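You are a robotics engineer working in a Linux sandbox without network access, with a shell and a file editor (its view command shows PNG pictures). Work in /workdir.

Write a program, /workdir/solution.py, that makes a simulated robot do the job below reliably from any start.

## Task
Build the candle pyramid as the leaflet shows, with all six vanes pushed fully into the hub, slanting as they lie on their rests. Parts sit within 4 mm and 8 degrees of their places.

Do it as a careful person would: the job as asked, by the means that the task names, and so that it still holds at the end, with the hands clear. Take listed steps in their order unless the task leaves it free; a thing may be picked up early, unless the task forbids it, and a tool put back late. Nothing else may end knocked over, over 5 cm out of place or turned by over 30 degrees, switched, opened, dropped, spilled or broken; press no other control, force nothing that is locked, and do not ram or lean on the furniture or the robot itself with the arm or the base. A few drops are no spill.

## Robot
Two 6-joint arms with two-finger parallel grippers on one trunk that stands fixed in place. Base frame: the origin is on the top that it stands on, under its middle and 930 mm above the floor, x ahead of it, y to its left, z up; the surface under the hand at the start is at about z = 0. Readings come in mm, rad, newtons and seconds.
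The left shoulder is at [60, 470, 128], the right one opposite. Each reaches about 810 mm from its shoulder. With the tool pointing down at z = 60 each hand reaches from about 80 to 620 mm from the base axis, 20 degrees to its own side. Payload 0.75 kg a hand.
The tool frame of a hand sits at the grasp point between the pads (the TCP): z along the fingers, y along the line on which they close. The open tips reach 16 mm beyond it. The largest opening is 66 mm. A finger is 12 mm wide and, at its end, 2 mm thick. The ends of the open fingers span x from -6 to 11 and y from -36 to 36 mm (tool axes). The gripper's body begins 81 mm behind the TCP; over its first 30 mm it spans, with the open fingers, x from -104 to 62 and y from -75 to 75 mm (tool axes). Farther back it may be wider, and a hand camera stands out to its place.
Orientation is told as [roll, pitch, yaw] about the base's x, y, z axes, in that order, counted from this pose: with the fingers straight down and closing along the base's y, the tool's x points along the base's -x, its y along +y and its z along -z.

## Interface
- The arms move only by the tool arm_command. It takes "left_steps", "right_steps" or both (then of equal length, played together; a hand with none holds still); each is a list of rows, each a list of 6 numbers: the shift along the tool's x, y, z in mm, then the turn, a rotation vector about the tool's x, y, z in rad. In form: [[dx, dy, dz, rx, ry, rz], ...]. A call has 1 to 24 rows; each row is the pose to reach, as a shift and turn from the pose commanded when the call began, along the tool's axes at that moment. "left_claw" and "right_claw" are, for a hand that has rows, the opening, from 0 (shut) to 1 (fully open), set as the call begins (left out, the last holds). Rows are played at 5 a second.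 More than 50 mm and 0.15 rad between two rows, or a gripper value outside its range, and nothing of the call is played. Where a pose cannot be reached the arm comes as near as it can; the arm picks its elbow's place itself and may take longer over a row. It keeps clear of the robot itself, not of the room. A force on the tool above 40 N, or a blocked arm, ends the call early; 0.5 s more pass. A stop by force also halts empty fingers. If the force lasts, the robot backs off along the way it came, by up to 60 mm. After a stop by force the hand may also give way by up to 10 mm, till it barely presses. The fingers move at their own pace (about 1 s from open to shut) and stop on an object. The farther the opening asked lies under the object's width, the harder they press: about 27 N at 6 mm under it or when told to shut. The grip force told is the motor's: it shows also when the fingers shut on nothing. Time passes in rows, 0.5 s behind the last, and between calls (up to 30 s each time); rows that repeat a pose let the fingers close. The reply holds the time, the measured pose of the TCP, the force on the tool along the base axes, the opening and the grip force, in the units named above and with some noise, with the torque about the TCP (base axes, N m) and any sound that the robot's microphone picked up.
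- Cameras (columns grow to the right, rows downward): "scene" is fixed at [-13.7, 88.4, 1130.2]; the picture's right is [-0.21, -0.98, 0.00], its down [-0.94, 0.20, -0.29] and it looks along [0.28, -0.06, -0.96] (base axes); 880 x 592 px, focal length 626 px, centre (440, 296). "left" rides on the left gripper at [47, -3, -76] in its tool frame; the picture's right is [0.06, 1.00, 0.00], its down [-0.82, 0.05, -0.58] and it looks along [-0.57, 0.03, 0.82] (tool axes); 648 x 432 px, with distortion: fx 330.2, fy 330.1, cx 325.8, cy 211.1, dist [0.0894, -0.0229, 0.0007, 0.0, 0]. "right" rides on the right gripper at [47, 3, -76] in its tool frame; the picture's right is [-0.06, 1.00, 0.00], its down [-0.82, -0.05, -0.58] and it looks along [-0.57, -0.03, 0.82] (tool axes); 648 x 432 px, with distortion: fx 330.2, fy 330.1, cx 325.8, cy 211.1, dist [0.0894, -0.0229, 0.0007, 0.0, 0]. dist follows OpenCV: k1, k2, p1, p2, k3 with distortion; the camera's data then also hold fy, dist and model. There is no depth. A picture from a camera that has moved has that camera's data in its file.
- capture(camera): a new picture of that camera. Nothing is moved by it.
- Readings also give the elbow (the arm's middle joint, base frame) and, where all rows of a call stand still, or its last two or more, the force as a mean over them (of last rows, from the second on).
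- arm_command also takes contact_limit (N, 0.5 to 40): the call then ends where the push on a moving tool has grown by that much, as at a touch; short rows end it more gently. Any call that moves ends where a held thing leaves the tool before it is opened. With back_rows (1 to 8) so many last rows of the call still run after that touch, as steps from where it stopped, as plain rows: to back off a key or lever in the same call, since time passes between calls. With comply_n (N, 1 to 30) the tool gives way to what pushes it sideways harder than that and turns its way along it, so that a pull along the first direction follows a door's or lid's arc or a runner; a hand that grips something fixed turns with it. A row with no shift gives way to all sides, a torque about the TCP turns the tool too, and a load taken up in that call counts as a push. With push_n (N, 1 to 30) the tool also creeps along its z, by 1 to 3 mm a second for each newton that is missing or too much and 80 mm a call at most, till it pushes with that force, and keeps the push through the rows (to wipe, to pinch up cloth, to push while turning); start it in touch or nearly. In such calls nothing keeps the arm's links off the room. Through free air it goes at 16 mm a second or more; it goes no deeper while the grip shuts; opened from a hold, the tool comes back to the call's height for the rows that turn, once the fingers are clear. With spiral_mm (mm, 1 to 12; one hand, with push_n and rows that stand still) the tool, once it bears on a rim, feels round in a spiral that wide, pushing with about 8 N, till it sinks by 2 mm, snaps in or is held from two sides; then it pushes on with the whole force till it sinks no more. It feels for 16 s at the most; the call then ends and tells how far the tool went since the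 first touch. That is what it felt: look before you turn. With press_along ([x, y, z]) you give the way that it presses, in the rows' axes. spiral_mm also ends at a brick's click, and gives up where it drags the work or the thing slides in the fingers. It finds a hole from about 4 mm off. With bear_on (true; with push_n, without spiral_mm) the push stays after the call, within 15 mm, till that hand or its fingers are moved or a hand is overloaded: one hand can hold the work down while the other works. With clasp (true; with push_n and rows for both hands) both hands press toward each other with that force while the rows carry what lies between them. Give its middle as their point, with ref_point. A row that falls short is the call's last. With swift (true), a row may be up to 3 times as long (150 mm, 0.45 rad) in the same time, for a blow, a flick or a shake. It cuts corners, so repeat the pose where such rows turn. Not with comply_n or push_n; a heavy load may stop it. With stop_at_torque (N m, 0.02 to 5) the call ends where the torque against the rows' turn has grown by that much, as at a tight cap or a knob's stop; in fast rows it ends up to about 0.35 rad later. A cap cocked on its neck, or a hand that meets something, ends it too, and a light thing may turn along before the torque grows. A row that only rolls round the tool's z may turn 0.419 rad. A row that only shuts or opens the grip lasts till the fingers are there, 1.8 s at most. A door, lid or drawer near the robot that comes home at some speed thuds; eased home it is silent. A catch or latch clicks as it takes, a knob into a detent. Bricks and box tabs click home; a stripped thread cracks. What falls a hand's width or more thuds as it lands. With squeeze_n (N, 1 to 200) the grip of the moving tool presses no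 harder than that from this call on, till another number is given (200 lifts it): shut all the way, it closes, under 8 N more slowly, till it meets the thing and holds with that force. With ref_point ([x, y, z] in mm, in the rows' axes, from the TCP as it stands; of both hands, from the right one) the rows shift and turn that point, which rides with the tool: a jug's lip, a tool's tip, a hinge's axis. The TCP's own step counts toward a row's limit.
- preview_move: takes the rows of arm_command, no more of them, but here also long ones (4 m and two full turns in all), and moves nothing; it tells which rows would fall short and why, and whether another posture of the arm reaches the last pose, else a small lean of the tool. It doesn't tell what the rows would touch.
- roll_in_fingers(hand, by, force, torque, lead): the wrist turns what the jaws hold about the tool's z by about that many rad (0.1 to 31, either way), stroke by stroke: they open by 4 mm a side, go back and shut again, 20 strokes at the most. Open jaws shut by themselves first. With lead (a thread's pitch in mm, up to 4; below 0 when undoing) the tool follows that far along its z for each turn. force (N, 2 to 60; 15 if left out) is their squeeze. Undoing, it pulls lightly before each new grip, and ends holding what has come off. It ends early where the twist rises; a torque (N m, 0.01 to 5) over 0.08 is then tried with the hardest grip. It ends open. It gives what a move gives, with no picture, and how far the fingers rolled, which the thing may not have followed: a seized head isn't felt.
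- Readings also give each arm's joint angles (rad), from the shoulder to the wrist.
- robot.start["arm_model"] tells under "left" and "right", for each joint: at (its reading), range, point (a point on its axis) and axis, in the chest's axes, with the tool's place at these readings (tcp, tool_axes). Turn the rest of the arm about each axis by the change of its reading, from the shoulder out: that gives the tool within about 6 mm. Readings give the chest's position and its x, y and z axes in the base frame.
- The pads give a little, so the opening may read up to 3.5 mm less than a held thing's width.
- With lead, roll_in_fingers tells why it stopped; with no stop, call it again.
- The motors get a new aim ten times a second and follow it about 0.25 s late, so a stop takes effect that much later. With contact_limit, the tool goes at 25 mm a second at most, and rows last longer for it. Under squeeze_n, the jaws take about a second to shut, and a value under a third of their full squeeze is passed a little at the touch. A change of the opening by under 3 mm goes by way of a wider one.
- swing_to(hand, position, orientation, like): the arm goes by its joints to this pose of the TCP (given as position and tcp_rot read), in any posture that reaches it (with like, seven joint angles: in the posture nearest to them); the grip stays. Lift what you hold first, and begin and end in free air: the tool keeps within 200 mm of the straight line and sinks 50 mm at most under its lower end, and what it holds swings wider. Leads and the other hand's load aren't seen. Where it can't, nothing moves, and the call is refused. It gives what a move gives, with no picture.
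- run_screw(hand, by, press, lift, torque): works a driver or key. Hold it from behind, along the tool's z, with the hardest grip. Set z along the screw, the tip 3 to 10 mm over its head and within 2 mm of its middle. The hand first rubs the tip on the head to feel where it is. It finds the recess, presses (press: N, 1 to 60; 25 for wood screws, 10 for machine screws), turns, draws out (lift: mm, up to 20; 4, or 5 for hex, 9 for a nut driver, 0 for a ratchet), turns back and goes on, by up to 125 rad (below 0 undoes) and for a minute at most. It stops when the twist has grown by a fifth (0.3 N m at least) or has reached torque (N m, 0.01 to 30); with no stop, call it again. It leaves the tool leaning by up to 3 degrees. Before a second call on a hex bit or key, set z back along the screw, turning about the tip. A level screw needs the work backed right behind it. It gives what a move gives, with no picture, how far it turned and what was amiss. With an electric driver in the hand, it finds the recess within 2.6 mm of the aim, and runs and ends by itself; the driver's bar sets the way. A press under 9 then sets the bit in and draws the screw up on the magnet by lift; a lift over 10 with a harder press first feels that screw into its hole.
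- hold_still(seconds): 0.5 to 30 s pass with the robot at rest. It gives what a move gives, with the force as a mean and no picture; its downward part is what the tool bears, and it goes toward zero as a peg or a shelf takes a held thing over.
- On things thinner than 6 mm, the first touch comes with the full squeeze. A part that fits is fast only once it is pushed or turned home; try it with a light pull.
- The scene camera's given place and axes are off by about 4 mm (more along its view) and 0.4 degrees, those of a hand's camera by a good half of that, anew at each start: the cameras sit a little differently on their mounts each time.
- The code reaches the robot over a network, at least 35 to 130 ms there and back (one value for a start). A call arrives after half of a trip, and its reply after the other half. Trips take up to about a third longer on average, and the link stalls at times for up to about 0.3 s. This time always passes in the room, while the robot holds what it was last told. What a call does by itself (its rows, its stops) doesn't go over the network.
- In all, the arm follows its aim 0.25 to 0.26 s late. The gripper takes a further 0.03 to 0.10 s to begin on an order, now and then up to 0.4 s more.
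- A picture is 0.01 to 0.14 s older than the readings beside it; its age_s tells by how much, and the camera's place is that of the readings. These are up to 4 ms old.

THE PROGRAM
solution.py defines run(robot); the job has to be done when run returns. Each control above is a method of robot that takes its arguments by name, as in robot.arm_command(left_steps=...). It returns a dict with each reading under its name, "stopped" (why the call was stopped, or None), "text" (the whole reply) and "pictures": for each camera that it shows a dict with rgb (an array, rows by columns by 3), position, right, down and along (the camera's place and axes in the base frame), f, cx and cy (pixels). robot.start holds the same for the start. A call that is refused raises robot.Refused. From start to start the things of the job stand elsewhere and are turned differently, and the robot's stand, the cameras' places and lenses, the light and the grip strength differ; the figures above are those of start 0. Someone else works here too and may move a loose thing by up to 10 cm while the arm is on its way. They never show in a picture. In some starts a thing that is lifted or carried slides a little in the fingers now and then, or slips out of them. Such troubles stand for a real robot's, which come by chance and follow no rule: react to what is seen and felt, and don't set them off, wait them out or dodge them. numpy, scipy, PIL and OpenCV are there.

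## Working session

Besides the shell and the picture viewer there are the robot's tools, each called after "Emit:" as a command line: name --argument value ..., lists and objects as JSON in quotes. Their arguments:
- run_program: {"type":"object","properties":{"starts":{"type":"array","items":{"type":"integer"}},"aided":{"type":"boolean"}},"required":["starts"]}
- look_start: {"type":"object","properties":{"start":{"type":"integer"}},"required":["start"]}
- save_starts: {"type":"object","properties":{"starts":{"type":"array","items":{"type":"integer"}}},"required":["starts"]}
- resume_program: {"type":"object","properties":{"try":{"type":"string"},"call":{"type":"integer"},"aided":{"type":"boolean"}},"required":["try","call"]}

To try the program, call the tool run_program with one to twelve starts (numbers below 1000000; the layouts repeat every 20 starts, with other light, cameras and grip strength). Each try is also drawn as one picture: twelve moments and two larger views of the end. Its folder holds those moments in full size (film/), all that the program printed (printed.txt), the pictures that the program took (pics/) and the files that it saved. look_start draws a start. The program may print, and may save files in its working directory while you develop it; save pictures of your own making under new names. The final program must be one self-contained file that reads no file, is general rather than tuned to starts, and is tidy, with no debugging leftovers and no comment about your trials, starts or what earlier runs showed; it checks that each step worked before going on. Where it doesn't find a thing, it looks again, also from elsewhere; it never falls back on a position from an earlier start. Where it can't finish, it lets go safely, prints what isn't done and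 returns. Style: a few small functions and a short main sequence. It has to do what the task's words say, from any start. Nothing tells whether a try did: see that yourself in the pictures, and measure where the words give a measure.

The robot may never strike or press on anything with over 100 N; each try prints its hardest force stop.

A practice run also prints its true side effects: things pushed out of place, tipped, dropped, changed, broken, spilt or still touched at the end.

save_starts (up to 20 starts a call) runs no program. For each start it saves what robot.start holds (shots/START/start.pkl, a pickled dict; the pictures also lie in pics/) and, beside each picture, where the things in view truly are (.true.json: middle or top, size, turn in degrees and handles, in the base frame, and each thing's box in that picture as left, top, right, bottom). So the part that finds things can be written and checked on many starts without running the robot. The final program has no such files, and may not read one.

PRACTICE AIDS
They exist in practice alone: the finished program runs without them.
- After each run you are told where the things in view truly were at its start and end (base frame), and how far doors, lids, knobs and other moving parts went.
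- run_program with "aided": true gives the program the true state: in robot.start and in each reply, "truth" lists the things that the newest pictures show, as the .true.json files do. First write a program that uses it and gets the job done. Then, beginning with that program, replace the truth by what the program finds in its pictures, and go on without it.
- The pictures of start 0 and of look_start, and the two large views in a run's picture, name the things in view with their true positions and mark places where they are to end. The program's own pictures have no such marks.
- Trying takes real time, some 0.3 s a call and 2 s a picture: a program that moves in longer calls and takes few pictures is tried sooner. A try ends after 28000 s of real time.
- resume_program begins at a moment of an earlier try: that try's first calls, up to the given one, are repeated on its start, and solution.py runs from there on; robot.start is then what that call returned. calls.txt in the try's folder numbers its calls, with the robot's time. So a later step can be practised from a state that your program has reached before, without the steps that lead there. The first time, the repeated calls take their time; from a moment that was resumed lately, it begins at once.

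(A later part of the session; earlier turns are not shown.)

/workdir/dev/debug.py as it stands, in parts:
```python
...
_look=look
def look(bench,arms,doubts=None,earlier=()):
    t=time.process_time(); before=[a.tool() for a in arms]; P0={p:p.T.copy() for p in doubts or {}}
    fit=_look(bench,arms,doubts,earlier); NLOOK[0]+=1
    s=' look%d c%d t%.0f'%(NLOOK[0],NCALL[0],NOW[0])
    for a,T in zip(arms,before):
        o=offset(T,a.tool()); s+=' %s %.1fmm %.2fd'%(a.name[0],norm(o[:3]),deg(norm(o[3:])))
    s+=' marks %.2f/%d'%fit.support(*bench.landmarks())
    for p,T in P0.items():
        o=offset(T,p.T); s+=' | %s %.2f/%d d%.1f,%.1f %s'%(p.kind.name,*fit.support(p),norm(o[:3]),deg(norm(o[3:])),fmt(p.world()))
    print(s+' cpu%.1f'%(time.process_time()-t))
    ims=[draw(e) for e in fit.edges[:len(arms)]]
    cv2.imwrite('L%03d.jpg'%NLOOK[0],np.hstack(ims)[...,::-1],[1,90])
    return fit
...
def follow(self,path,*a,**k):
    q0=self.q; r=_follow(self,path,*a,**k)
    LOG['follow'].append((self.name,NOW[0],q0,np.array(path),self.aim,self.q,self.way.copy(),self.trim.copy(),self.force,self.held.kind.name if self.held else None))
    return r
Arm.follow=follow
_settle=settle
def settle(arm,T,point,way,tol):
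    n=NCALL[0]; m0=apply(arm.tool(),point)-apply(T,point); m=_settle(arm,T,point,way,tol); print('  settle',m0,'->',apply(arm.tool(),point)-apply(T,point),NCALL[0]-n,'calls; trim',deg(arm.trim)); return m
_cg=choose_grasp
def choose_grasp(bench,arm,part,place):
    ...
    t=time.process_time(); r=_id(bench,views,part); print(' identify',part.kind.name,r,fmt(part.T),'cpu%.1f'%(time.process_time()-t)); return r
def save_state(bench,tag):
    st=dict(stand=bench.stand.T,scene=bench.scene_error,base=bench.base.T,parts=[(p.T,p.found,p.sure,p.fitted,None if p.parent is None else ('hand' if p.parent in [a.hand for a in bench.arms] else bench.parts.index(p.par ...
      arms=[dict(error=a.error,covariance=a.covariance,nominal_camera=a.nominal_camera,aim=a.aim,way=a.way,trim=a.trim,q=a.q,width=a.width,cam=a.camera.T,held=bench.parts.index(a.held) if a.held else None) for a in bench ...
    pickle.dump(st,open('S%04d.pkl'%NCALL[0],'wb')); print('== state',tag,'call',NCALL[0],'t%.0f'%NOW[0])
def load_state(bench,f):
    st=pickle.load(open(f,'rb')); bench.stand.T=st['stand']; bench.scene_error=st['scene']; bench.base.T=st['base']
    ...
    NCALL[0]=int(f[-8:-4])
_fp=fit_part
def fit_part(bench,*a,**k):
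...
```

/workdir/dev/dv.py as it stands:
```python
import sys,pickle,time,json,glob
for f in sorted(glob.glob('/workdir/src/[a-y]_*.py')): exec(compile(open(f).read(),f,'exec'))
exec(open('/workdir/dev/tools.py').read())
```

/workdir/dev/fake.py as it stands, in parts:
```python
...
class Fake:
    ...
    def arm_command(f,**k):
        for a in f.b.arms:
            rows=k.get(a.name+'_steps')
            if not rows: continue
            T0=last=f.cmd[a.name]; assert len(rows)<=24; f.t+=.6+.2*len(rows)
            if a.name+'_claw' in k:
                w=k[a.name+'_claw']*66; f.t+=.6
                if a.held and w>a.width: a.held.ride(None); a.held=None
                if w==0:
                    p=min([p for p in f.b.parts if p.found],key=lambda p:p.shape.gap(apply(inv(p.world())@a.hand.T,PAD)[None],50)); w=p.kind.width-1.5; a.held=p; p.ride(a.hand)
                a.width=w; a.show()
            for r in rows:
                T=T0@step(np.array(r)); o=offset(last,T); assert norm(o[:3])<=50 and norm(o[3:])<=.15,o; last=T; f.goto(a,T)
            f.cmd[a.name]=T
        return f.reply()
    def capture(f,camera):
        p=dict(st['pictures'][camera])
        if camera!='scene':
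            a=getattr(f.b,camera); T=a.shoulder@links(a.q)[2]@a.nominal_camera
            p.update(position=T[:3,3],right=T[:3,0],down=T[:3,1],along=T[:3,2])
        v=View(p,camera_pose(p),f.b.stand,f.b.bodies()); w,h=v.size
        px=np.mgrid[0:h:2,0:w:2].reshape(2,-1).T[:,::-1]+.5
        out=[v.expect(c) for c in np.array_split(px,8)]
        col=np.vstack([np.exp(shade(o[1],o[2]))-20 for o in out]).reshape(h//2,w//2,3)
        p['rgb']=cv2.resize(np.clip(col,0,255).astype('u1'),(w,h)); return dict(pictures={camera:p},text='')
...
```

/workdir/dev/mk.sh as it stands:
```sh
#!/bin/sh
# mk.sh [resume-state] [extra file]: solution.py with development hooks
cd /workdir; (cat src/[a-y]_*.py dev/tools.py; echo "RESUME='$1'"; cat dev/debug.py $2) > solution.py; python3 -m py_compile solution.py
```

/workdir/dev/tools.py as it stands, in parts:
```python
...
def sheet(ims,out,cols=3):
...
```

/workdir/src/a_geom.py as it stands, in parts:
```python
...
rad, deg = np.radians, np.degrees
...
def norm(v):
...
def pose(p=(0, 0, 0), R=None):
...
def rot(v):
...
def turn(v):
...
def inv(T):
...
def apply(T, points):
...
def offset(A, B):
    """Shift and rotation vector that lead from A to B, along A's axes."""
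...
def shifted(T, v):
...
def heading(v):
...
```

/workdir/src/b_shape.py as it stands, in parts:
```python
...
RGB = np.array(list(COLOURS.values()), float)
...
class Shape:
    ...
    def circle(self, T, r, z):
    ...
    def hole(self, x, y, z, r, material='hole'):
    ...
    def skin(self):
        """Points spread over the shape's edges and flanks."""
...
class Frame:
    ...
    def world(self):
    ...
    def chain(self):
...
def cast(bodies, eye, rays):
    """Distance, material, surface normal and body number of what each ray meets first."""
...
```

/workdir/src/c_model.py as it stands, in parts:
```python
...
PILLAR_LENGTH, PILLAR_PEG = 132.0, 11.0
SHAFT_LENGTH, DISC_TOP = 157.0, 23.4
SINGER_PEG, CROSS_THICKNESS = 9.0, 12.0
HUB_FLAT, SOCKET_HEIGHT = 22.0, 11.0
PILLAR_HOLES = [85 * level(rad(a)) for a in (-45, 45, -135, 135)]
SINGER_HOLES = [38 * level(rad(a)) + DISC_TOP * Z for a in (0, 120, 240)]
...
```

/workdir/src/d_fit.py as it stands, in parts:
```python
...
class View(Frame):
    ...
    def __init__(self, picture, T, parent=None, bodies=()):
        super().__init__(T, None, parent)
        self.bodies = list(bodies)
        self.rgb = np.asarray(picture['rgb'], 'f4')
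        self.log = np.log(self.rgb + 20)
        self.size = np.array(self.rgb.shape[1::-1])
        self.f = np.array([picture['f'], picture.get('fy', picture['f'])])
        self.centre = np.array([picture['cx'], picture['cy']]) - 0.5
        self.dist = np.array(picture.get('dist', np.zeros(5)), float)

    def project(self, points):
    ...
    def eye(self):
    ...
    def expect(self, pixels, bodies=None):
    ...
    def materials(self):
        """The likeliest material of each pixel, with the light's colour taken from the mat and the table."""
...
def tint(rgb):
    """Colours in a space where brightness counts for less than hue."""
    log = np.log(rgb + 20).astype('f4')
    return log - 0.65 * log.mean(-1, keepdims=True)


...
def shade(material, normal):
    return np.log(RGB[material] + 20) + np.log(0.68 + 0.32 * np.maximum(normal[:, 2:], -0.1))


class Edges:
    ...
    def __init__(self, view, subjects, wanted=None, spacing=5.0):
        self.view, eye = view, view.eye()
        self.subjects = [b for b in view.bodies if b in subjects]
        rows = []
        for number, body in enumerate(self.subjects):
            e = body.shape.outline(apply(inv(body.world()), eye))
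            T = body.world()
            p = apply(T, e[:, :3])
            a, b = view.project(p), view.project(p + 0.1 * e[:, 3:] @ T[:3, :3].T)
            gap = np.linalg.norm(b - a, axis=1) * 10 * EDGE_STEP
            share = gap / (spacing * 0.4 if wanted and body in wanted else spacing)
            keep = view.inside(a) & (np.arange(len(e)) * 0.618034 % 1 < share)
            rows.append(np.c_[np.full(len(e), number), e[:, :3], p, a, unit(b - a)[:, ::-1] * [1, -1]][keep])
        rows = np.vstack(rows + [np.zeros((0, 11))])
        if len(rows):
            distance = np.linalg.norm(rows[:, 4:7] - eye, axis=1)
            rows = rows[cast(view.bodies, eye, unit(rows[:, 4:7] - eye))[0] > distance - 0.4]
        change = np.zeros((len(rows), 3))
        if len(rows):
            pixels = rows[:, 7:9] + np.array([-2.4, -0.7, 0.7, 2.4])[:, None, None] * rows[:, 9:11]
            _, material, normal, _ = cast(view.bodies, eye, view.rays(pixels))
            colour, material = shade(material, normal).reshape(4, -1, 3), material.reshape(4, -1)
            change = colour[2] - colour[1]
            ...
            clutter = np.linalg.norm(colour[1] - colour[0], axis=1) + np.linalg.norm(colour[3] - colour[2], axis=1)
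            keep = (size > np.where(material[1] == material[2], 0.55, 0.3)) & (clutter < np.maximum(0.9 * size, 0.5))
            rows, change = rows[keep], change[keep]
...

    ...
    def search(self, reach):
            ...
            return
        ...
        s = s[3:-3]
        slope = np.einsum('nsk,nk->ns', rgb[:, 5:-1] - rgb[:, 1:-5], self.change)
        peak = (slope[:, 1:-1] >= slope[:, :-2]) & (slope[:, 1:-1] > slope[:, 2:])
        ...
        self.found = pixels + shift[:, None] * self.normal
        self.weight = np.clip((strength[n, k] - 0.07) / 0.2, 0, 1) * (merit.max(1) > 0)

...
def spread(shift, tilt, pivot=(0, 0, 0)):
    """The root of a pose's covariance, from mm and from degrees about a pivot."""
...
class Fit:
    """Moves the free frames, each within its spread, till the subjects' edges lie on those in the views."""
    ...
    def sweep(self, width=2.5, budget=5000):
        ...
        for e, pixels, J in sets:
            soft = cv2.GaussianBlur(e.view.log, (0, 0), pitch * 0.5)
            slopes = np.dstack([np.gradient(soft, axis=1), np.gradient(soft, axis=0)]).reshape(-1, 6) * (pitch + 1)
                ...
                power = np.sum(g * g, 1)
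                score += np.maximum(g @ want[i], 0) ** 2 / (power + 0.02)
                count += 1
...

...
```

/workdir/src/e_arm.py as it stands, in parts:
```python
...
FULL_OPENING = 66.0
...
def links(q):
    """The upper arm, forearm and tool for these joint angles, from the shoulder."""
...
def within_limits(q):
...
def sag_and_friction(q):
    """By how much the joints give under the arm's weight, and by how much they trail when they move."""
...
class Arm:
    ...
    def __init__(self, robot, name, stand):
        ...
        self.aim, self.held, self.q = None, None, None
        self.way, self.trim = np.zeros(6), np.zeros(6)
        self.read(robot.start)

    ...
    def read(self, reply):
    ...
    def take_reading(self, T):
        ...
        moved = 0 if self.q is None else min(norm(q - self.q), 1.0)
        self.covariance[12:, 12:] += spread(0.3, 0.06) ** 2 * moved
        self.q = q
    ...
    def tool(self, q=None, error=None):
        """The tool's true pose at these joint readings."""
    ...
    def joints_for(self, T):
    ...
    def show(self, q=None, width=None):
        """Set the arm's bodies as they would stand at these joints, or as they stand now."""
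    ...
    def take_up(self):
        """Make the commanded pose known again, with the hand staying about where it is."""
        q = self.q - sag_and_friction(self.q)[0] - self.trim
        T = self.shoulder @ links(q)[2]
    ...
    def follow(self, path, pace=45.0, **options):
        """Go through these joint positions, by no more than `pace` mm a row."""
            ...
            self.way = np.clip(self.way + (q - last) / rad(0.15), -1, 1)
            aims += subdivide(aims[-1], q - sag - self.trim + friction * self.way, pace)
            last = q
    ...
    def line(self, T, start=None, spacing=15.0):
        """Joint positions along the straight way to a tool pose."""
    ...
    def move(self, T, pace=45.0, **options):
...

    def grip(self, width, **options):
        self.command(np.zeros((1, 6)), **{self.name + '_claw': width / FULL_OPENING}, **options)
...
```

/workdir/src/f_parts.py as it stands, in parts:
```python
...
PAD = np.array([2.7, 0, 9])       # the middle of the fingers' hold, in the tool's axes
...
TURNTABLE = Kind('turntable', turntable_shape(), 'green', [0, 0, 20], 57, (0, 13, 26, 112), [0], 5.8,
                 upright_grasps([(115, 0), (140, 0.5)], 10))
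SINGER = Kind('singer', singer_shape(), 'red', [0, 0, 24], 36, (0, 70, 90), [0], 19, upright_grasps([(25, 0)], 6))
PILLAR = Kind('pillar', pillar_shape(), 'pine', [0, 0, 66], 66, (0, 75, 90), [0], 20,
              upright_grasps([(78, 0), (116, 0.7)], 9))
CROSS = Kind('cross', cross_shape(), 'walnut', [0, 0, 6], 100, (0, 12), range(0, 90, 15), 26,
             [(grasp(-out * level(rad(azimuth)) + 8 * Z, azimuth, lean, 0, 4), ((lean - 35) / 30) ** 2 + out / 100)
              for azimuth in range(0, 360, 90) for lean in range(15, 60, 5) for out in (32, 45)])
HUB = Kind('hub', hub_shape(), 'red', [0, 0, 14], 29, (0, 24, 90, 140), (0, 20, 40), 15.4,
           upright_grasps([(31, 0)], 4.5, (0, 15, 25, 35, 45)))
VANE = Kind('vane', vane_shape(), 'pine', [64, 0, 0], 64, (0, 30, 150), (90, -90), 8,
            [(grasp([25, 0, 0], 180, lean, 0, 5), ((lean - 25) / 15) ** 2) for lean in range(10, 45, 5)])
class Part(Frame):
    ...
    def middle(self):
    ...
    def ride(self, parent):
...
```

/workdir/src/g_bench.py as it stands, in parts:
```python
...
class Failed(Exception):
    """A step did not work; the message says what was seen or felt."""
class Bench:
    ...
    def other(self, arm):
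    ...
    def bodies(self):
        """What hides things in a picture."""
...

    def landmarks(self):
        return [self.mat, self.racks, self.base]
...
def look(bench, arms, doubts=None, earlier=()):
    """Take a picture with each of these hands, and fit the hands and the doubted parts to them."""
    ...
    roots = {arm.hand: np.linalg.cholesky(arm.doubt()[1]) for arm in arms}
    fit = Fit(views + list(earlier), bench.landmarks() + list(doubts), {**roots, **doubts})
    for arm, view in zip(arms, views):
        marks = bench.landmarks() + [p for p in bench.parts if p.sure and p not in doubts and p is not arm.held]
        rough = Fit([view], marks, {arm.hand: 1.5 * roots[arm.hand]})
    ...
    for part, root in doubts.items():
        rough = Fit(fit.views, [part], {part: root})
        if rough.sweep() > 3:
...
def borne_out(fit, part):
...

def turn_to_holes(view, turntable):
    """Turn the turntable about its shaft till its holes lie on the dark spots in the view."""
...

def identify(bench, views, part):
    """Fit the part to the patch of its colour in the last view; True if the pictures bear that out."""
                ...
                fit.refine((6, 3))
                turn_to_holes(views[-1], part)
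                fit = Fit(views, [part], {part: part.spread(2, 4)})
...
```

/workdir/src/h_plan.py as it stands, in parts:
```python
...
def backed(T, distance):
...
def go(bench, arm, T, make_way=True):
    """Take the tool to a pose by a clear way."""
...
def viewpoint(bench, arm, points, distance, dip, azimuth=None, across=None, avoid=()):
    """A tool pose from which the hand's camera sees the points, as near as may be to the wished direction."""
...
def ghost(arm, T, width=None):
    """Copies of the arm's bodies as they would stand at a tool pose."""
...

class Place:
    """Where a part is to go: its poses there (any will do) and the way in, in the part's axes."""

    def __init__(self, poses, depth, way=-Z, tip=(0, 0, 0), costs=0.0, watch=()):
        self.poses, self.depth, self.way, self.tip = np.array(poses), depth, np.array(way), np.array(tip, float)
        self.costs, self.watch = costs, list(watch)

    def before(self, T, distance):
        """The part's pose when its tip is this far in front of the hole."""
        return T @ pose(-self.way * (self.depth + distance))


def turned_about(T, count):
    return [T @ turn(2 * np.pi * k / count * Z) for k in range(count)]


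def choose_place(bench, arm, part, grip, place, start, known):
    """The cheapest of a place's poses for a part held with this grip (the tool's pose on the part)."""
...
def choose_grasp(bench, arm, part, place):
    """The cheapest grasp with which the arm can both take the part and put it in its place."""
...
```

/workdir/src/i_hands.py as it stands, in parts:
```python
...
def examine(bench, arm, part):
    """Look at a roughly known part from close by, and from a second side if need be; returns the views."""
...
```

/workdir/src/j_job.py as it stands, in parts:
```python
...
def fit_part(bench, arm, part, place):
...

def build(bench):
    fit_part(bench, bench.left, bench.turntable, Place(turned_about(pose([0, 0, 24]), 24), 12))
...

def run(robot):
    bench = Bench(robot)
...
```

```bash
cd /workdir && cat > dev/a_ctl.py <<'E'
exec(open('/workdir/dev/dv.py').read())
for f in sys.argv[1:]:
    L=pickle.load(open(f+'/log.pkl','rb')); print(f)
    for n in dict.fromkeys(l[0] for l in L):
        R=[l for l in L if l[0]==n]
        e=np.array([l[6]-l[1] for l in R]); dq=deg([l[4]-l[2] for l in R])
        cr=np.array([links(l[5])[2][:3,3]-links(l[4])[2][:3,3] for l in R[::4]])
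        print('%-9s'%n,'mean',e.mean(0),'std',e.std(0),'joint mean',dq.mean(0),'std',dq.std(0),'creep',np.linalg.norm(cr,axis=1).round(1))
E
python3 dev/a_ctl.py runs/012_start16 runs/012_start17
```

```text
runs/012_start16
fast      mean [1.84 0.3  1.48] std [0.87 0.52 1.88] joint mean [-0.23  1.11  0.17  0.39  0.24 -0.47] std [0.11 0.18 0.16 0.12 0.14 0.19] creep [0.8 0.3 1.1]
med       mean [ 2.23 -0.23  0.92] std [0.48 0.52 1.29] joint mean [-0.31  1.12  0.25  0.45  0.22 -0.58] std [0.07 0.15 0.14 0.08 0.15 0.11] creep [0.2 0.5 0.3]
slow      mean [1.97 0.3  1.08] std [0.94 0.52 1.75] joint mean [-0.25  1.15  0.19  0.43  0.2  -0.51] std [0.12 0.2  0.09 0.07 0.11 0.16] creep [0.4 0.2 0.2]
jfast     mean [ 2.87 -0.47 -1.07] std [0.5  0.34 1.42] joint mean [-0.26  1.39  0.08 -0.1   0.44 -0.4 ] std [0.07 0.12 0.11 0.22 0.16 0.27] creep [0.5 0.8 0.5]
jmed      mean [ 2.4   0.35 -4.16] std [0.72 0.76 1.53] joint mean [-0.15  1.78 -0.   -0.22  0.41 -0.11] std [0.12 0.16 0.27 0.26 0.22 0.27] creep [0.2 0.2 0.2]
jslow     mean [ 2.94  0.12 -4.63] std [0.48 0.3  1.49] joint mean [-0.26  1.84 -0.04  0.02  0.44 -0.34] std [0.09 0.15 0.15 0.28 0.18 0.25] creep [0.2 0.2 0.2]
jmedhold  mean [ 1.86 -0.14 -3.39] std [0.8  0.51 1.55] joint mean [-0.16  1.54  0.26 -0.08  0.23 -0.19] std [0.09 0.14 0.18 0.3  0.17 0.25] creep [0.2 0.2 0.2]
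jbig      mean [ 2.62  0.33 -6.06] std [0.42 0.52 0.48] joint mean [-0.18  1.99 -0.04 -0.18  0.43 -0.28] std [0.09 0.12 0.22 0.2  0.22 0.21] creep [0.3 0.2 0.3]
step      mean [-0.39 -0.36 -2.45] std [1.9  1.59 2.75] joint mean [-0.    1.31  0.39  0.1   0.49 -0.17] std [0.21 0.43 0.42 0.13 0.17 0.31] creep [0.2 0.2 0.6 0.3 0.5 0.5 0.4]
runs/012_start17
fast      mean [ 3.67  1.21 -0.1 ] std [1.38 0.62 1.2 ] joint mean [-0.25  1.58 -0.4  -0.2   0.57  0.1 ] std [0.18 0.17 0.21 0.12 0.17 0.19] creep [1.  0.5 0.6]
med       mean [ 3.62  0.47 -1.61] std [1.07 0.63 1.08] joint mean [-0.28  1.56 -0.1  -0.19  0.43  0.05] std [0.16 0.12 0.1  0.06 0.05 0.1 ] creep [0.5 1.  0.3]
slow      mean [ 3.6   0.71 -1.39] std [0.83 0.66 1.09] joint mean [-0.27  1.58 -0.17 -0.19  0.45  0.04] std [0.13 0.11 0.15 0.05 0.09 0.06] creep [0.4 0.8 0.4]
jfast     mean [ 4.12 -0.04 -1.85] std [0.53 0.53 1.17] joint mean [-0.31  1.44  0.12 -0.31  0.19 -0.24] std [0.07 0.15 0.16 0.19 0.18 0.2 ] creep [0.9 0.3 0.3]
jmed      mean [ 4.82 -0.24 -1.98] std [0.48 0.53 1.14] joint mean [-0.41  1.52  0.   -0.28  0.31 -0.38] std [0.07 0.15 0.15 0.13 0.13 0.14] creep [0.4 1.1 0.2]
jslow     mean [ 4.47  0.03 -2.96] std [0.44 0.3  0.68] joint mean [-0.37  1.57  0.13 -0.22  0.16 -0.43] std [0.08 0.07 0.13 0.16 0.18 0.17] creep [0.3 0.3 0.3]
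jmedhold  mean [ 4.31 -0.42 -2.35] std [0.48 0.38 1.24] joint mean [-0.34  1.48  0.12 -0.36  0.27 -0.33] std [0.08 0.15 0.18 0.11 0.22 0.18] creep [0.2 0.3 0.2]
jbig      mean [ 4.86  0.05 -3.65] std [0.65 0.64 0.33] joint mean [-0.4   1.69  0.07 -0.27  0.21 -0.45] std [0.1  0.15 0.22 0.15 0.21 0.14] creep [0.5 0.5 0.8]
step      mean [ 0.73 -0.52 -1.37] std [2.48 1.85 2.21] joint mean [-0.07  1.07  0.58 -0.11  0.14 -0.04] std [0.31 0.43 0.48 0.15 0.16 0.28] creep [0.2 0.3 0.6 0.3 0.1 1.3 0.3]
```

```bash
cd /workdir && cat > dev/plot.py <<'E'
import cv2,numpy as np
COL=[(255,0,0),(0,150,0),(0,0,255),(200,120,0),(180,0,180),(0,170,170),(90,90,90),(0,0,0),(255,120,160)]
def plot(series,title='',w=420,h=320,line=False):
    im=np.full((h,w,3),255,'u1'); xs=np.concatenate([s[0] for s in series]); ys=np.concatenate([s[1] for s in series])
    x0,x1,y0,y1=xs.min(),xs.max()+1e-9,ys.min(),ys.max()+1e-9
    P=lambda x,y:(int(45+(x-x0)/(x1-x0)*(w-55)),int(h-20-(y-y0)/(y1-y0)*(h-40)))
    def ticks(a,b):
        s=10**np.floor(np.log10((b-a)/3)); s*=5 if (b-a)/s>15 else 2 if (b-a)/s>7 else 1
        return np.arange(np.ceil(a/s),b/s)*s
    for t in ticks(x0,x1): cv2.line(im,P(t,y0),P(t,y1),(225,225,225)); cv2.putText(im,'%g'%round(t,3),(P(t,y0)[0]-10,h-5),0,.35,(0,0,0))
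    for t in ticks(y0,y1): cv2.line(im,P(x0,t),P(x1,t),(225,225,225)); cv2.putText(im,'%g'%round(t,3),(0,P(x0,t)[1]+3),0,.35,(0,0,0))
    for k,(x,y) in enumerate(series):
        pts=[P(a,b) for a,b in zip(x,y)]
        for p in pts: cv2.circle(im,p,2,COL[k%9],-1)
        if line: cv2.polylines(im,[np.array(pts)],False,COL[k%9])
    cv2.putText(im,title,(50,12),0,.45,(0,0,0)); return im
E
cat > /tmp/x2.py <<'E'
exec(open('/workdir/dev/dv.py').read()); exec(open('/workdir/dev/plot.py').read())
ims=[]
for f in ('012_start16','012_start17'):
    L=pickle.load(open(f'runs/{f}/log.pkl','rb'))
    for j in range(6):
        ims.append(plot([(deg([l[2][j] for l in L if l[0]==n]),deg([l[4][j] for l in L if l[0]==n])) for n in dict.fromkeys(l[0] for l in L)],f+' q%d vs aim'%(j+1)))
sheet(ims,'/tmp/a.png',3)
E
python3 /tmp/x2.py
```

```text
(no output)
```

View /tmp/a.png

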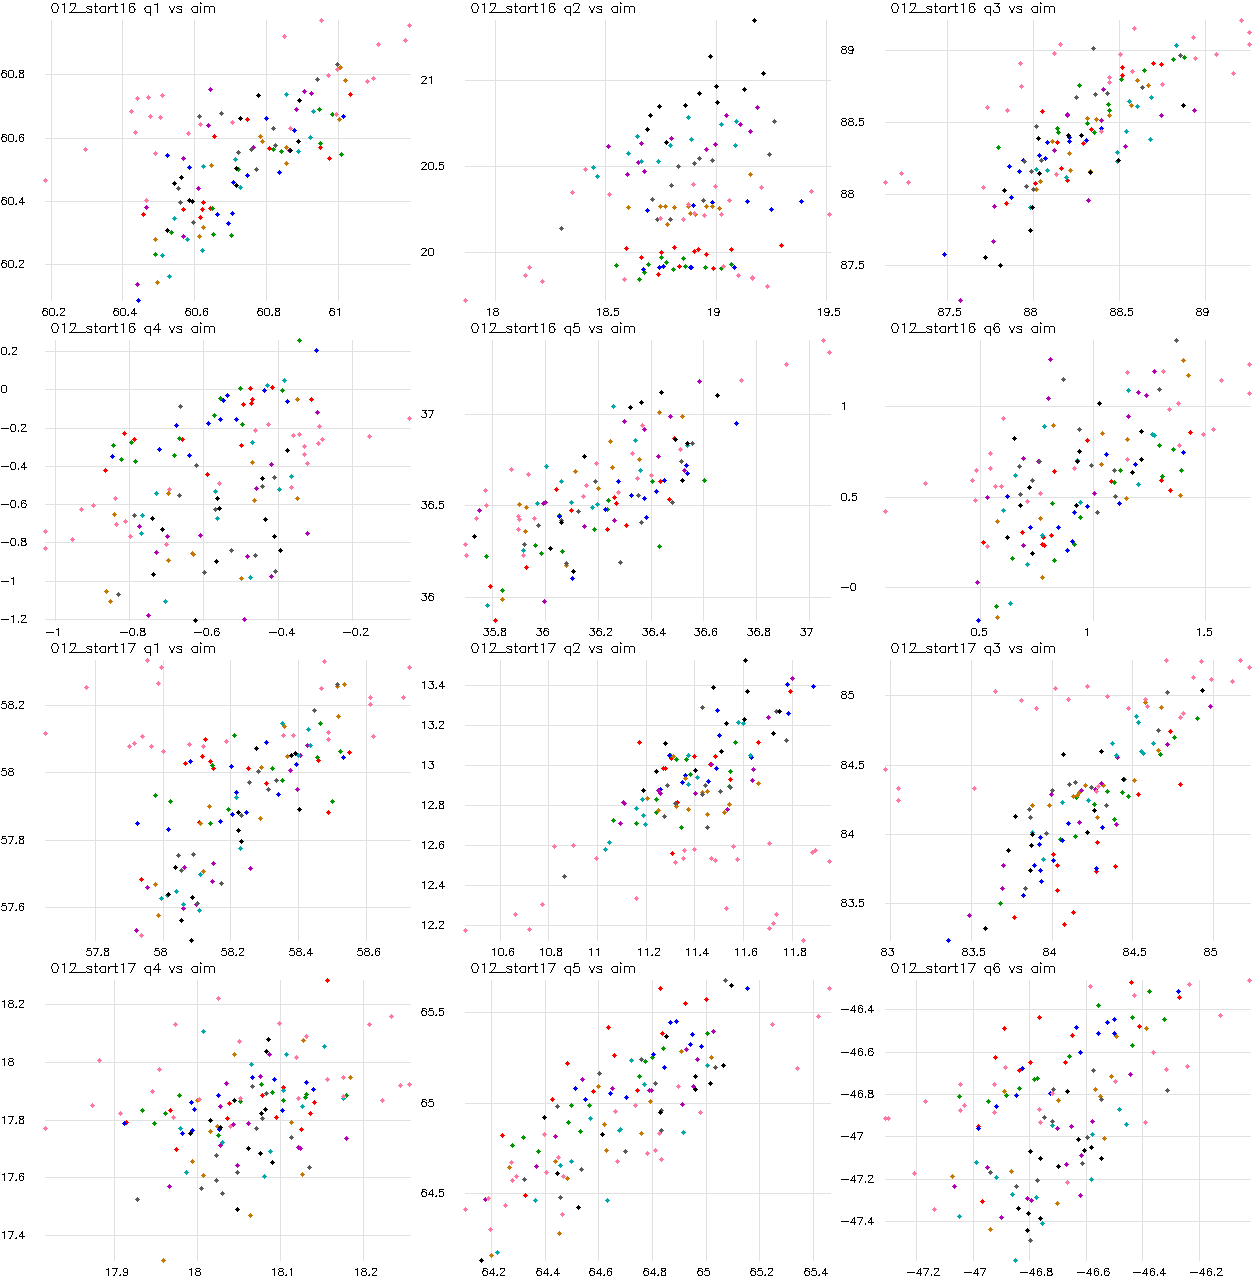

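View /workdir/runs/009_start16/L042.jpg

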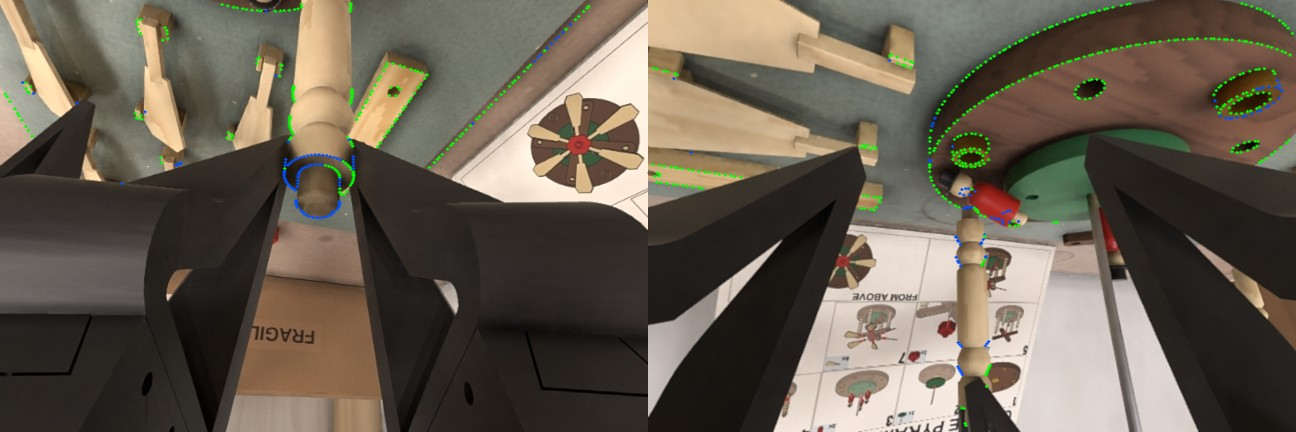

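```bash
cd /workdir && export OMP_NUM_THREADS=1 && mkdir -p bak && cp -r src bak/src_a && cat > dev/replay.py <<'E'
"Replay the saved looks of a run offline."
exec(open('/workdir/dev/dv.py').read())
exec(open('/workdir/dev/state.py').read())
def picture(run,n,cam):
    p=json.load(open(f'/workdir/runs/{run}/pics/{n:03d}_{cam}.json')); p['rgb']=cv2.imread(f'/workdir/runs/{run}/pics/{n:03d}_{cam}.png')[...,::-1]; return p
class Tape:
    def __init__(s,run,pics): s.start=pickle.load(open('/workdir/shots/0/start.pkl','rb')); s.pics=pics; s.run=run
    def capture(s,camera): return dict(pictures={camera:picture(s.run,s.pics[camera],camera)})
def restore(run,k):
    K=pickle.load(open(f'/workdir/runs/{run}/K{k:03d}.pkl','rb'))
    ns=sorted(int(os.path.basename(f).split('_')[0]) for f in glob.glob(f'/workdir/runs/{run}/pics/*.png'))
    off=K.get('off',0)
    b=Bench(Tape(run,{h:K['call']+1+i+off for i,h in enumerate(K['arms'])})); set_state(b,K['state'])
    return b,[getattr(b,h) for h in K['arms']],{b.parts[i]:r for i,r in K['doubts']}
E
cat > dev/state.py <<'E'
def get_state(bench):
    idx=lambda p: None if p is None else ('hand' if p in [a.hand for a in bench.arms] else bench.parts.index(p))
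    return dict(stand=bench.stand.T,scene=bench.scene_error,parts=[dict({k:v for k,v in p.__dict__.items() if k not in ('shape','kind','parent')},parent=idx(p.parent)) for p in bench.parts],
      arms=[dict({k:getattr(a,k) for k in 'error covariance nominal_camera aim way q width'.split()},cam=a.camera.T,held=idx(a.held)) for a in bench.arms])
def set_state(bench,st):
    bench.stand.T=st['stand']; bench.scene_error=st['scene']
    for p,x in zip(bench.parts,st['parts']):
        p.__dict__.update(x); p.parent=bench.parts[x['parent']] if isinstance(x['parent'],int) else None
    for a,d in zip(bench.arms,st['arms']):
        d=dict(d); a.camera.T=d.pop('cam'); h=d.pop('held'); a.__dict__.update(d); a.show()
        if h is not None: a.held=bench.parts[h]; a.held.parent=a.hand
E
python3 - <<'E'
def sub(f,a,b):
    s=open(f).read(); assert a in s,(f,a); open(f,'w').write(s.replace(a,b))
sub('dev/mk.sh','dev/tools.py;','dev/tools.py dev/state.py;')
s=open('dev/debug.py').read()
a=s.index('def save_state'); b=s.index('_fp=fit_part')
s=s[:a]+'''def save_state(bench,tag):
    pickle.dump(get_state(bench),open('S%04d.pkl'%NCALL[0],'wb')); print('== state',tag,'call',NCALL[0],'t%.0f'%NOW[0])
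def load_state(bench,f):
    set_state(bench,pickle.load(open(f,'rb'))); NCALL[0]=int(f[-8:-4])
'''+s[b:]
s=s.replace("    fit=_look(bench,arms,doubts,earlier); NLOOK[0]+=1\n","""    NLOOK[0]+=1; pickle.dump(dict(state=get_state(bench),call=NCALL[0],arms=[a.name for a in arms],doubts=[(bench.parts.index(p),r) for p,r in (doubts or {}).items()]),open('K%03d.pkl'%NLOOK[0],'wb'))
    fit=_look(bench,arms,doubts,earlier)
""")
s=s.replace("self.way.copy(),self.trim.copy(),","self.way.copy(),0,")
a=s.index('_settle=settle'); b=s.index('_cg=choose_grasp')
s=s[:a]+s[b:]
open('dev/debug.py','w').write(s)

# edges in a space where hue counts for more
sub('src/d_fit.py',"self.log = np.log(self.rgb + 20)\n","self.tint = tint(self.rgb)\n")
sub('src/d_fit.py','''    return np.log(RGB[material] + 20) + np.log(0.68 + 0.32 * np.maximum(normal[:, 2:], -0.1))''',
 '''    return RGB[material] * (0.68 + 0.32 * np.maximum(normal[:, 2:], -0.1))''')
sub('src/d_fit.py',"shade(material, normal).reshape(4, -1, 3)","tint(shade(material, normal)).reshape(4, -1, 3)")
sub('src/d_fit.py',"(size > np.where(material[1] == material[2], 0.55, 0.3)) & (clutter < np.maximum(0.9 * size, 0.5))","(size > np.where(material[1] == material[2], 0.19, 0.13)) & (clutter < np.maximum(0.9 * size, 0.2))")
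sub('src/d_fit.py','''        log = np.log(rgb + 20)
        jump = log[:, 6:] - log[:, :-6]
''','''        jump = tint(rgb[:, 6:]) - tint(rgb[:, :-6])
''')
sub('src/d_fit.py',"slope = np.einsum('nsk,nk->ns', rgb[:, 5:-1] - rgb[:, 1:-5], self.change)","slope = np.linalg.norm(rgb[:, 5:-1] - rgb[:, 1:-5], axis=2)")
sub('src/d_fit.py',"(strength[n, k] - 0.07) / 0.2","(strength[n, k] - 0.035) / 0.09")
sub('src/d_fit.py',"cv2.GaussianBlur(e.view.log,","cv2.GaussianBlur(e.view.tint,")
sub('src/d_fit.py',"(power + 0.02)","(power + 0.004)")
sub('dev/fake.py',"np.exp(shade(o[1],o[2]))-20","shade(o[1],o[2])")

# arm: no joint trim
sub('src/e_arm.py',"self.way, self.trim = np.zeros(6), np.zeros(6)","self.way = np.zeros(6)")
sub('src/e_arm.py',"self.q - sag_and_friction(self.q)[0] - self.trim","self.q - sag_and_friction(self.q)[0]")
sub('src/e_arm.py',"q - sag - self.trim + friction","q - sag + friction")
sub('src/e_arm.py',"    def grip(self","""    def run_up(self, T, way):
        \"\"\"Come to a pose along `way` with every joint moving, so that friction leaves much the same miss each time.\"\"\"
        line = self.joints_for(np.array([shifted(T, -way * back) for back in (32, 24, 17, 11, 7, 3, 0)]))
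        span = line[-1] - line[0]
        extra = np.sign(span) * np.maximum(rad([0.5, 0.9, 0.7, 0.6, 0.6, 0.8]) - abs(span), 0)
        path = line - np.outer([1, 0.65, 0.3, 0, 0, 0, 0], extra)
        return bool(within_limits(path).all()) and self.follow([line[2], path[0], *path])

    def ease(self):
        \"\"\"Stop pressing and stay.\"\"\"
        self.way = np.zeros(6)
        self.follow([self.q])

    def grip(self""")
sub('src/e_arm.py',"self.covariance[12:, 12:]","self.covariance = self.covariance.copy()\n        self.covariance[12:, 12:]") if False else None

s=open('src/g_bench.py').read()
a=s.index('def turn_to_holes'); b=s.index('def identify')
s=s[:a]+'''def turn_to_match(views, part, angles):
    """Turn a part about its axis, with what rides on it, till its colour shows where the views have it."""
    T, scores = part.T, np.zeros(len(angles))
    for view in views:
        moving = [b for b in view.bodies if part in b.chain()]
        span = view.project(apply(part.world(), part.shape.skin[part.shape.skin[:, 2] < 30]))
        low, high = np.maximum(span.min(0), 0), np.minimum(span.max(0), view.size - 1)
        pitch = int(np.sqrt(np.prod(abs(high - low)) / 2500)) + 1
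        pixels = np.mgrid[low[0]:high[0]:pitch, low[1]:high[1]:pitch].reshape(2, -1).T.astype(int)
        if len(pixels):
            front = view.expect(pixels, [b for b in view.bodies if b not in moving])[0]
            rays, seen = view.rays(pixels), view.materials[pixels[:, 1], pixels[:, 0]] == part.kind.colour
            for k, angle in enumerate(angles):
                part.T = T @ turn(rad(angle) * Z)
                depth, material = cast(moving, view.eye(), rays)[:2]
                scores[k] += np.sum(seen == ((material == part.kind.colour) & (depth < front))) * pitch ** 2
            part.T = T
    part.T = T @ turn(rad(angles[np.argmax(scores - 0.02 * np.abs(angles))]) * Z)


'''+s[b:]
s=s.replace("turn_to_holes(views[-1], part)","turn_to_match(views, part, range(-60, 60, 3))")
s=s.replace("fit = Fit(views + list(earlier), bench.landmarks() + list(doubts), {**roots, **doubts})",
 "subjects = bench.landmarks() + [p for part in doubts for p in bench.riders(part)]\n    fit = Fit(views + list(earlier), subjects, {**roots, **doubts})")
s=s.replace("if p.sure and p not in doubts and p is not arm.held]","if p.sure and p not in subjects and p.parent is None]")
s=s.replace("rough = Fit(fit.views, [part], {part: root})","rough = Fit(fit.views, bench.riders(part), {part: root})")
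s=s.replace('''    def landmarks(self):''','''    def riders(self, part):
        """The part and all that is fitted to it."""
        return [p for p in self.parts if part in p.chain()]

    def landmarks(self):''')
open('src/g_bench.py','w').write(s)

s=open('src/h_plan.py').read()
a=s.index('class Place:'); b=s.index('def turned_about')
s=s[:a]+'''class Place:
    """Where a part is to go: its poses on a holder (any will do) and the way in, in the part's axes."""

    def __init__(self, holder, seats, depth, way=-Z, costs=0.0):
        self.holder, self.seats, self.depth, self.way, self.costs = holder, np.array(seats), depth, way, costs

    @property
    def poses(self):
        return self.holder.world() @ self.seats

    def before(self, T, distance):
        """The part's pose when its tip is this far in front of the hole."""
        return T @ pose(-self.way * (self.depth + distance))


'''+s[b:]
open('src/h_plan.py','w').write(s)

s=open('src/i_hands.py').read()
a=s.index('def settle'); 
s=s[:a]+'''def close_in(arm, T):
    """Take the open fingers to a grasp, making up for what the arm falls short by."""
    nudge = np.zeros(3)
    for back, tolerance in ((14, 0), (0, 1.8), (0, 2.2), (0, 0)):
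        arm.move(shifted(backed(T, back), nudge), 8.0)
        miss = apply(arm.tool(), PAD) - apply(backed(T, back), PAD)
        print('   close in', miss)
        if norm(miss) < tolerance:
            break
        nudge -= 0.7 * miss


def pick(bench, arm, part, place):
    views = [] if part.sure else examine(bench, arm, part)
    grip, _ = choose_grasp(bench, arm, part, place)
    if grip is None:
        raise Failed(f'no grasp for the {part.kind.name}')
    go(bench, arm, backed(part.T @ grip, 55))
    if not borne_out(look(bench, [arm], {part: part.spread(2.5, 4)}, views), part):
        part.sure = False
        raise Failed(f'the {part.kind.name} is not as it was seen')
    arm.grip(part.kind.width + 14)
    close_in(arm, part.T @ grip)
    arm.grip(0)
    part.sure = False
    if abs(arm.width + 1.0 - part.kind.width) > 3.5:
        width = arm.width
        let_go(arm, part)
        raise Failed(f'the fingers shut to {width:.1f} mm on the {part.kind.name}')
    part.ride(arm.hand)
    part.T[1, 3] -= apply(part.T, apply(grip, PAD))[1]
    arm.held = part
    up = part.world()[:3, 2] if part.world()[2, 2] > 0.85 else Z
    arm.move(shifted(arm.tool(), 18 * up + 17 * Z), 12.0)


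def let_go(arm, part):
    """Ease the arm, open the fingers and draw them back."""
    arm.ease()
    if arm.held:
        part.ride(None)
    arm.held = None
    arm.grip(part.kind.width + 12)
    arm.move(backed(arm.tool(), 45), 20.0)
    arm.grip(FULL_OPENING)


class Insertion:
    """One hand puts its part in a place while the other hand's camera watches from the side."""

    def __init__(self, bench, arm, place):
        self.bench, self.arm, self.watcher, self.part, self.place = bench, arm, bench.other(arm), arm.held, place
        self.seat, _ = choose_place(bench, arm, self.part, inv(self.part.T), place, arm.q, {})
        if self.seat is None:
            raise Failed(f'no way to put the {self.part.kind.name} in')
        self.nudge = np.zeros(3)

    def goal(self):
        return self.place.poses[self.seat]

    def way(self):
        return self.goal()[:3, :3] @ self.place.way

    def tool_at(self, distance):
        """The tool's pose when the part's tip is this far in front of the hole."""
        return self.place.before(self.goal(), distance) @ inv(self.part.T)

    def miss(self):
        """How far the part's tip is in front of the hole, and by how much it is off the hole's axis."""
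        off = self.part.world()[:3, 3] - self.goal()[:3, 3]
        return -off @ self.way() - self.place.depth, off - self.way() * (off @ self.way())

    def line_up(self):
        bench, arm = self.bench, self.arm
        poses = (self.tool_at(-self.place.depth), backed(self.tool_at(-self.place.depth), 45), self.tool_at(45))
        avoid = arm.bodies + [b for T in poses for b in ghost(arm, T, self.part.kind.width + 12)]
        points = np.array([self.place.before(self.goal(), distance)[:3, 3] for distance in (1, 10, 25, 40)])
        across = heading(poses[0][:3, 2])
        go(bench, self.watcher, viewpoint(bench, self.watcher, points, 190, 35, across=across, avoid=avoid))
        go(bench, arm, self.tool_at(35))
        self.hover(12)
        self.measure(2, 4)

    def measure(self, shift, tilt):
        """See how the part sits in the fingers, and how its holder stands."""
        part, holder = self.part, self.place.holder
        doubts = {part: part.spread(shift, tilt, apply(inv(part.T), PAD))}
        if isinstance(holder, Part):
            doubts[holder] = holder.spread(0.4, [0.5, 0.5, 5])
        if not borne_out(look(self.bench, [self.arm, self.watcher], doubts), part):
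            raise Failed(f'the {part.kind.name} was not seen in the fingers')

    def hover(self, distance):
        """Run up to this distance from the hole, and learn from the miss; returns the miss."""
        self.arm.run_up(shifted(self.tool_at(distance), self.nudge), self.way())
        ahead, aside = self.miss()
        self.nudge += 0.7 * (self.way() * (ahead - distance) * (distance > 0) - aside)
        print('   hover', distance, 'ahead %.1f' % ahead, 'aside', aside, 'nudge', self.nudge, 'F', self.arm.force)
        return ahead, norm(aside)

    def enter(self):
        """Bring the tip into the hole, looking again whenever it lands on the rim."""
        for attempt in range(8):
            if attempt % 2 == 0:
                self.hover(4)
                self.measure(0.7, 1.5)
            if self.hover(-4)[0] < -1.6:
                return
        raise Failed(f'the {self.part.kind.name} does not go into its hole')

    def push_home(self):
        for beyond in (2, 6):
            self.arm.move(shifted(self.tool_at(-self.place.depth - beyond), self.nudge), 4.0)
            print('   pushed: ahead %.1f' % self.miss()[0], self.miss()[1], self.arm.force, self.arm.width)


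def put_in(bench, arm, part, place):
    job = Insertion(bench, arm, place)
    job.line_up()
    job.enter()
    job.push_home()
    job.measure(1.5, 3)
    print('   seen', offset(job.goal(), part.world()))
    let_go(arm, part)
    look(bench, [arm, job.watcher], {part: part.spread(1.5, 2)})
    print('   let go', offset(job.goal(), part.world()))
    part.sure = part.fitted = True
    if part.kind is SINGER or part.kind is VANE:
        part.ride(place.holder)
'''
open('src/i_hands.py','w').write(s)

s=open('src/j_job.py').read()
a=s.index('def build'); b=s.index('def run(')
s=s[:a]+'''def free_seats(holder, seats, parts):
    """The seats on a holder that none of the fitted parts has taken."""
    taken = [p.world()[:3, 3] for p in parts if p.fitted]
    return [T for T in seats if all(norm((holder.world() @ T)[:3, 3] - spot) > 5 for spot in taken)]


def place_for(bench, part):
    base, turntable, hub = bench.base, bench.turntable, bench.hub
    if part.kind is TURNTABLE:
        return Place(base, turned_about(pose(24.4 * Z), 24), 11.6)
    if part.kind is SINGER:
        holes = free_seats(turntable, [pose(hole - SINGER_PEG * Z) for hole in SINGER_HOLES], bench.singers)
        return Place(turntable, [T for hole in holes for T in turned_about(hole, 24)], SINGER_PEG)
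    if part.kind is PILLAR:
        holes = free_seats(base, [pose(hole + 21 * Z) for hole in PILLAR_HOLES], bench.pillars)
        return Place(base, turned_about(holes[0], 24), PILLAR_PEG)
    if part.kind is CROSS:
        return Place(base, turned_about(pose(142 * Z, rot(np.pi / 4 * Z)), 4), 24.4 + SHAFT_LENGTH - 142)
    if part.kind is HUB:
        return Place(base, turned_about(pose(165 * Z), 24), 24.4 + SHAFT_LENGTH - 165)
    sockets = [T @ pose([HUB_FLAT - 14, 0, SOCKET_HEIGHT]) for T in turned_about(pose(), 6)]
    return Place(hub, free_seats(hub, sockets, bench.vanes), 14, -X)


def build(bench):
    left, right = bench.arms
    for part in [bench.turntable, *bench.singers, *bench.pillars, bench.cross, bench.hub, *bench.vanes]:
        if not part.fitted:
            arm = left if part.kind in (TURNTABLE, PILLAR, CROSS) else right
            if part.kind is SINGER:
                turn_to_match(look(bench, [left]).views, bench.turntable, range(-60, 60, 3))
            fit_part(bench, arm, part, place_for(bench, part))


'''+s[b:]
open('src/j_job.py','w').write(s)
E
dev/mk.sh; time timeout 550 python3 -u dev/fake.py 16 2>&1 | cut -c1-170 | grep -v -e ' look' -e 'close in' -e hover -e pushed -e '  seen' -e gripped | tail -50
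```

```text
== state before turntable call 35 t45
 identify turntable True [-189.    47.9    0.6] tilt0.1 yaw-8.0 cpu1.5
 grasp turntable [-189.    47.9    0.6] tilt0.1 yaw-8.0 az-158 lean25 dn cost 0.3 cpu1.1
   let go [-0.02  0.03 -6.01  0.    0.    0.  ]
== state before singer call 64 t81
 identify singer True [  90.5 -293.2   12.8] tilt0.7 yaw0.0 cpu0.6
 grasp singer [  90.5 -293.2   12.8] tilt0.7 yaw0.0 az164 lean36 dn cost 0.5 cpu1.1
   let go [-0.04  0.22 -5.95  0.01  0.    0.  ]
== state before singer call 93 t112
 identify singer True [  89.2 -211.7   12.4] tilt1.0 yaw0.0 cpu0.7
 grasp singer [  89.2 -211.7   12.4] tilt1.0 yaw0.0 az149 lean36 dn cost 0.4 cpu1.2
   let go [ 0.06 -0.29 -5.93 -0.    0.   -0.  ]
== state before singer call 122 t141
 identify singer True [ -80.8 -404.3    0.9] tilt0.9 yaw0.0 cpu0.7
 grasp singer [ -80.8 -404.3    0.9] tilt0.9 yaw0.0 az150 lean36 dn cost 0.9 cpu0.7
   let go [-0.32 -0.18 -6.04 -0.    0.01 -0.  ]
== state before pillar call 150 t173
 grasp pillar [-90. 345.  15.] tilt0.0 yaw0.0 az-165 lean25 dn cost 1.7 cpu1.9
  route cpu1.5
   let go [-0.34  0.15 -6.15  0.    0.   -0.  ]
== state before pillar call 176 t207
 grasp pillar [-30. 345.  15.] tilt0.0 yaw0.0 az90 lean25 dn cost 1.4 cpu2.0
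  route cpu3.3
no route left [ -37.67  -10.94  123.98   19.73   83.21 -132.86] [-64.01  34.96  56.24  19.49  72.76 -52.19] [20, np.float64(-0.7018123004158507)]
  route cpu3.3
no route left [ -37.67  -10.94  123.98   19.73   83.21 -132.86] [-64.01  34.96  56.24  19.49  72.76 -52.19] [20, np.float64(-0.7018123004158507)]
no clear way for the left arm
  route cpu3.3
no route left [ -37.67  -10.94  123.98   19.73   83.21 -132.86] [-64.01  34.96  56.24  19.49  72.76 -52.19] [20, np.float64(-0.7018123004158507)]
  route cpu3.4
no route left [ -37.67  -10.94  123.98   19.73   83.21 -132.86] [-64.01  34.96  56.24  19.49  72.76 -52.19] [20, np.float64(-0.7018123004158507)]
no clear way for the left arm
  route cpu3.4
no route left [ -37.67  -10.94  123.98   19.73   83.21 -132.86] [-64.01  34.96  56.24  19.49  72.76 -52.19] [20, np.float64(-0.7018123004158507)]
  route cpu3.3
no route left [ -37.67  -10.94  123.98   19.73   83.21 -132.86] [-64.01  34.96  56.24  19.49  72.76 -52.19] [20, np.float64(-0.7018123004158507)]
no clear way for the left arm
Traceback (most recent call last):
  File "/workdir/dev/fake.py", line 54, in <module>
    os.chdir('/tmp/fake'); run(Fake())
                           ~~~^^^^^^^^
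  File "solution.py", line 1661, in run
  File "solution.py", line 1570, in run
  File "solution.py", line 1564, in build
  File "solution.py", line 1656, in fit_part
  File "solution.py", line 1530, in fit_part
Failed: gave up
real	1m34.799s
user	1m28.857s
sys	0m1.799s
```

```bash
cd /workdir && export OMP_NUM_THREADS=1 && python3 - <<'E'
def sub(f,a,b):
    s=open(f).read(); assert a in s,(f,a); open(f,'w').write(s.replace(a,b))
sub('src/j_job.py','''    taken = [p.world()[:3, 3] for p in parts if p.fitted]
    return [T for T in seats if all(norm((holder.world() @ T)[:3, 3] - spot) > 5 for spot in taken)]''','''    return [T for T in seats
            if all(norm(apply(holder.world() @ T, p.kind.middle) - p.middle()) > 25 for p in parts if p.fitted)]''')
sub('dev/fake.py',"if a.held and w>a.width: a.held.ride(None); a.held=None","""if a.held and w>a.width:
                    p=a.held; p.ride(None); a.held=None
                    if norm(p.T[:2,3])<90 and p.kind is not VANE: p.T[2,3]=dict(turntable=24.4,singer=38.8,pillar=21,cross=142,hub=165)[p.kind.name]""")
sub('dev/fake.py',"f.b.bodies()); w,h","f.b.bodies()); w,h")
E
dev/mk.sh; time timeout 550 python3 -u dev/fake.py 16 2>&1 | cut -c1-170 | grep -v -e ' look' -e 'close in' -e hover -e pushed -e '  seen' -e gripped -e 'let go' | tail -n +12 | head -40
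```

```text
 grasp singer [ -81.3 -404.1    0. ] tilt0.5 yaw-0.0 az151 lean45 dn cost 2.8 cpu1.7
== state before pillar call 152 t191
 grasp pillar [-90. 345.  15.] tilt0.0 yaw0.0 az-165 lean25 dn cost 1.7 cpu1.8
  route cpu1.6
== state before pillar call 178 t226
 grasp pillar [-30. 345.  15.] tilt0.0 yaw0.0 az-90 lean25 dn cost 1.0 cpu1.4
== state before pillar call 204 t257
 grasp pillar [ 30. 345.  15.] tilt0.0 yaw0.0 az75 lean35 dn cost 0.7 cpu0.8
== state before pillar call 231 t293
 grasp pillar [ 90. 345.  15.] tilt0.0 yaw0.0 az15 lean25 dn cost 0.6 cpu1.1
== state before cross call 257 t326
 grasp cross [112. 215.  12.] tilt0.0 yaw45.0 az-135 lean35 dn cost 0.8 cpu0.4
== state before hub call 283 t361
 identify hub True [  74.9 -423.8   -0.1] tilt0.6 yaw39.4 cpu0.8
 grasp hub [  74.9 -423.8   -0.1] tilt0.6 yaw39.4 az-95 lean24 dn cost 1.8 cpu1.3
== state before vane call 312 t402
 grasp vane [-100. -262.   30.] tilt0.0 yaw-90.0 az90 lean20 dn cost 2.4 cpu0.1
== state before vane call 338 t432
 grasp vane [ -30. -262.   30.] tilt0.0 yaw-90.0 az90 lean20 dn cost 2.4 cpu0.2
== state before vane call 364 t462
 grasp vane [  40. -262.   30.] tilt0.0 yaw-90.0 az90 lean25 dn cost 2.5 cpu0.1
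== state before vane call 390 t496
 grasp vane [-100. -130.   30.] tilt0.0 yaw-90.0 None cost inf cpu0.0
no grasp for the vane
 grasp vane [-100. -130.   30.] tilt0.0 yaw-90.0 None cost inf cpu0.0
no grasp for the vane
 grasp vane [-100. -130.   30.] tilt0.0 yaw-90.0 None cost inf cpu0.0
no grasp for the vane
Traceback (most recent call last):
  File "/workdir/dev/fake.py", line 56, in <module>
    os.chdir('/tmp/fake'); run(Fake())
                           ~~~^^^^^^^^
  File "solution.py", line 1661, in run
  File "solution.py", line 1570, in run
  File "solution.py", line 1564, in build
  File "solution.py", line 1656, in fit_part
  File "solution.py", line 1530, in fit_part
Failed: gave up
real	2m13.077s
user	2m9.180s
sys	0m1.812s
```

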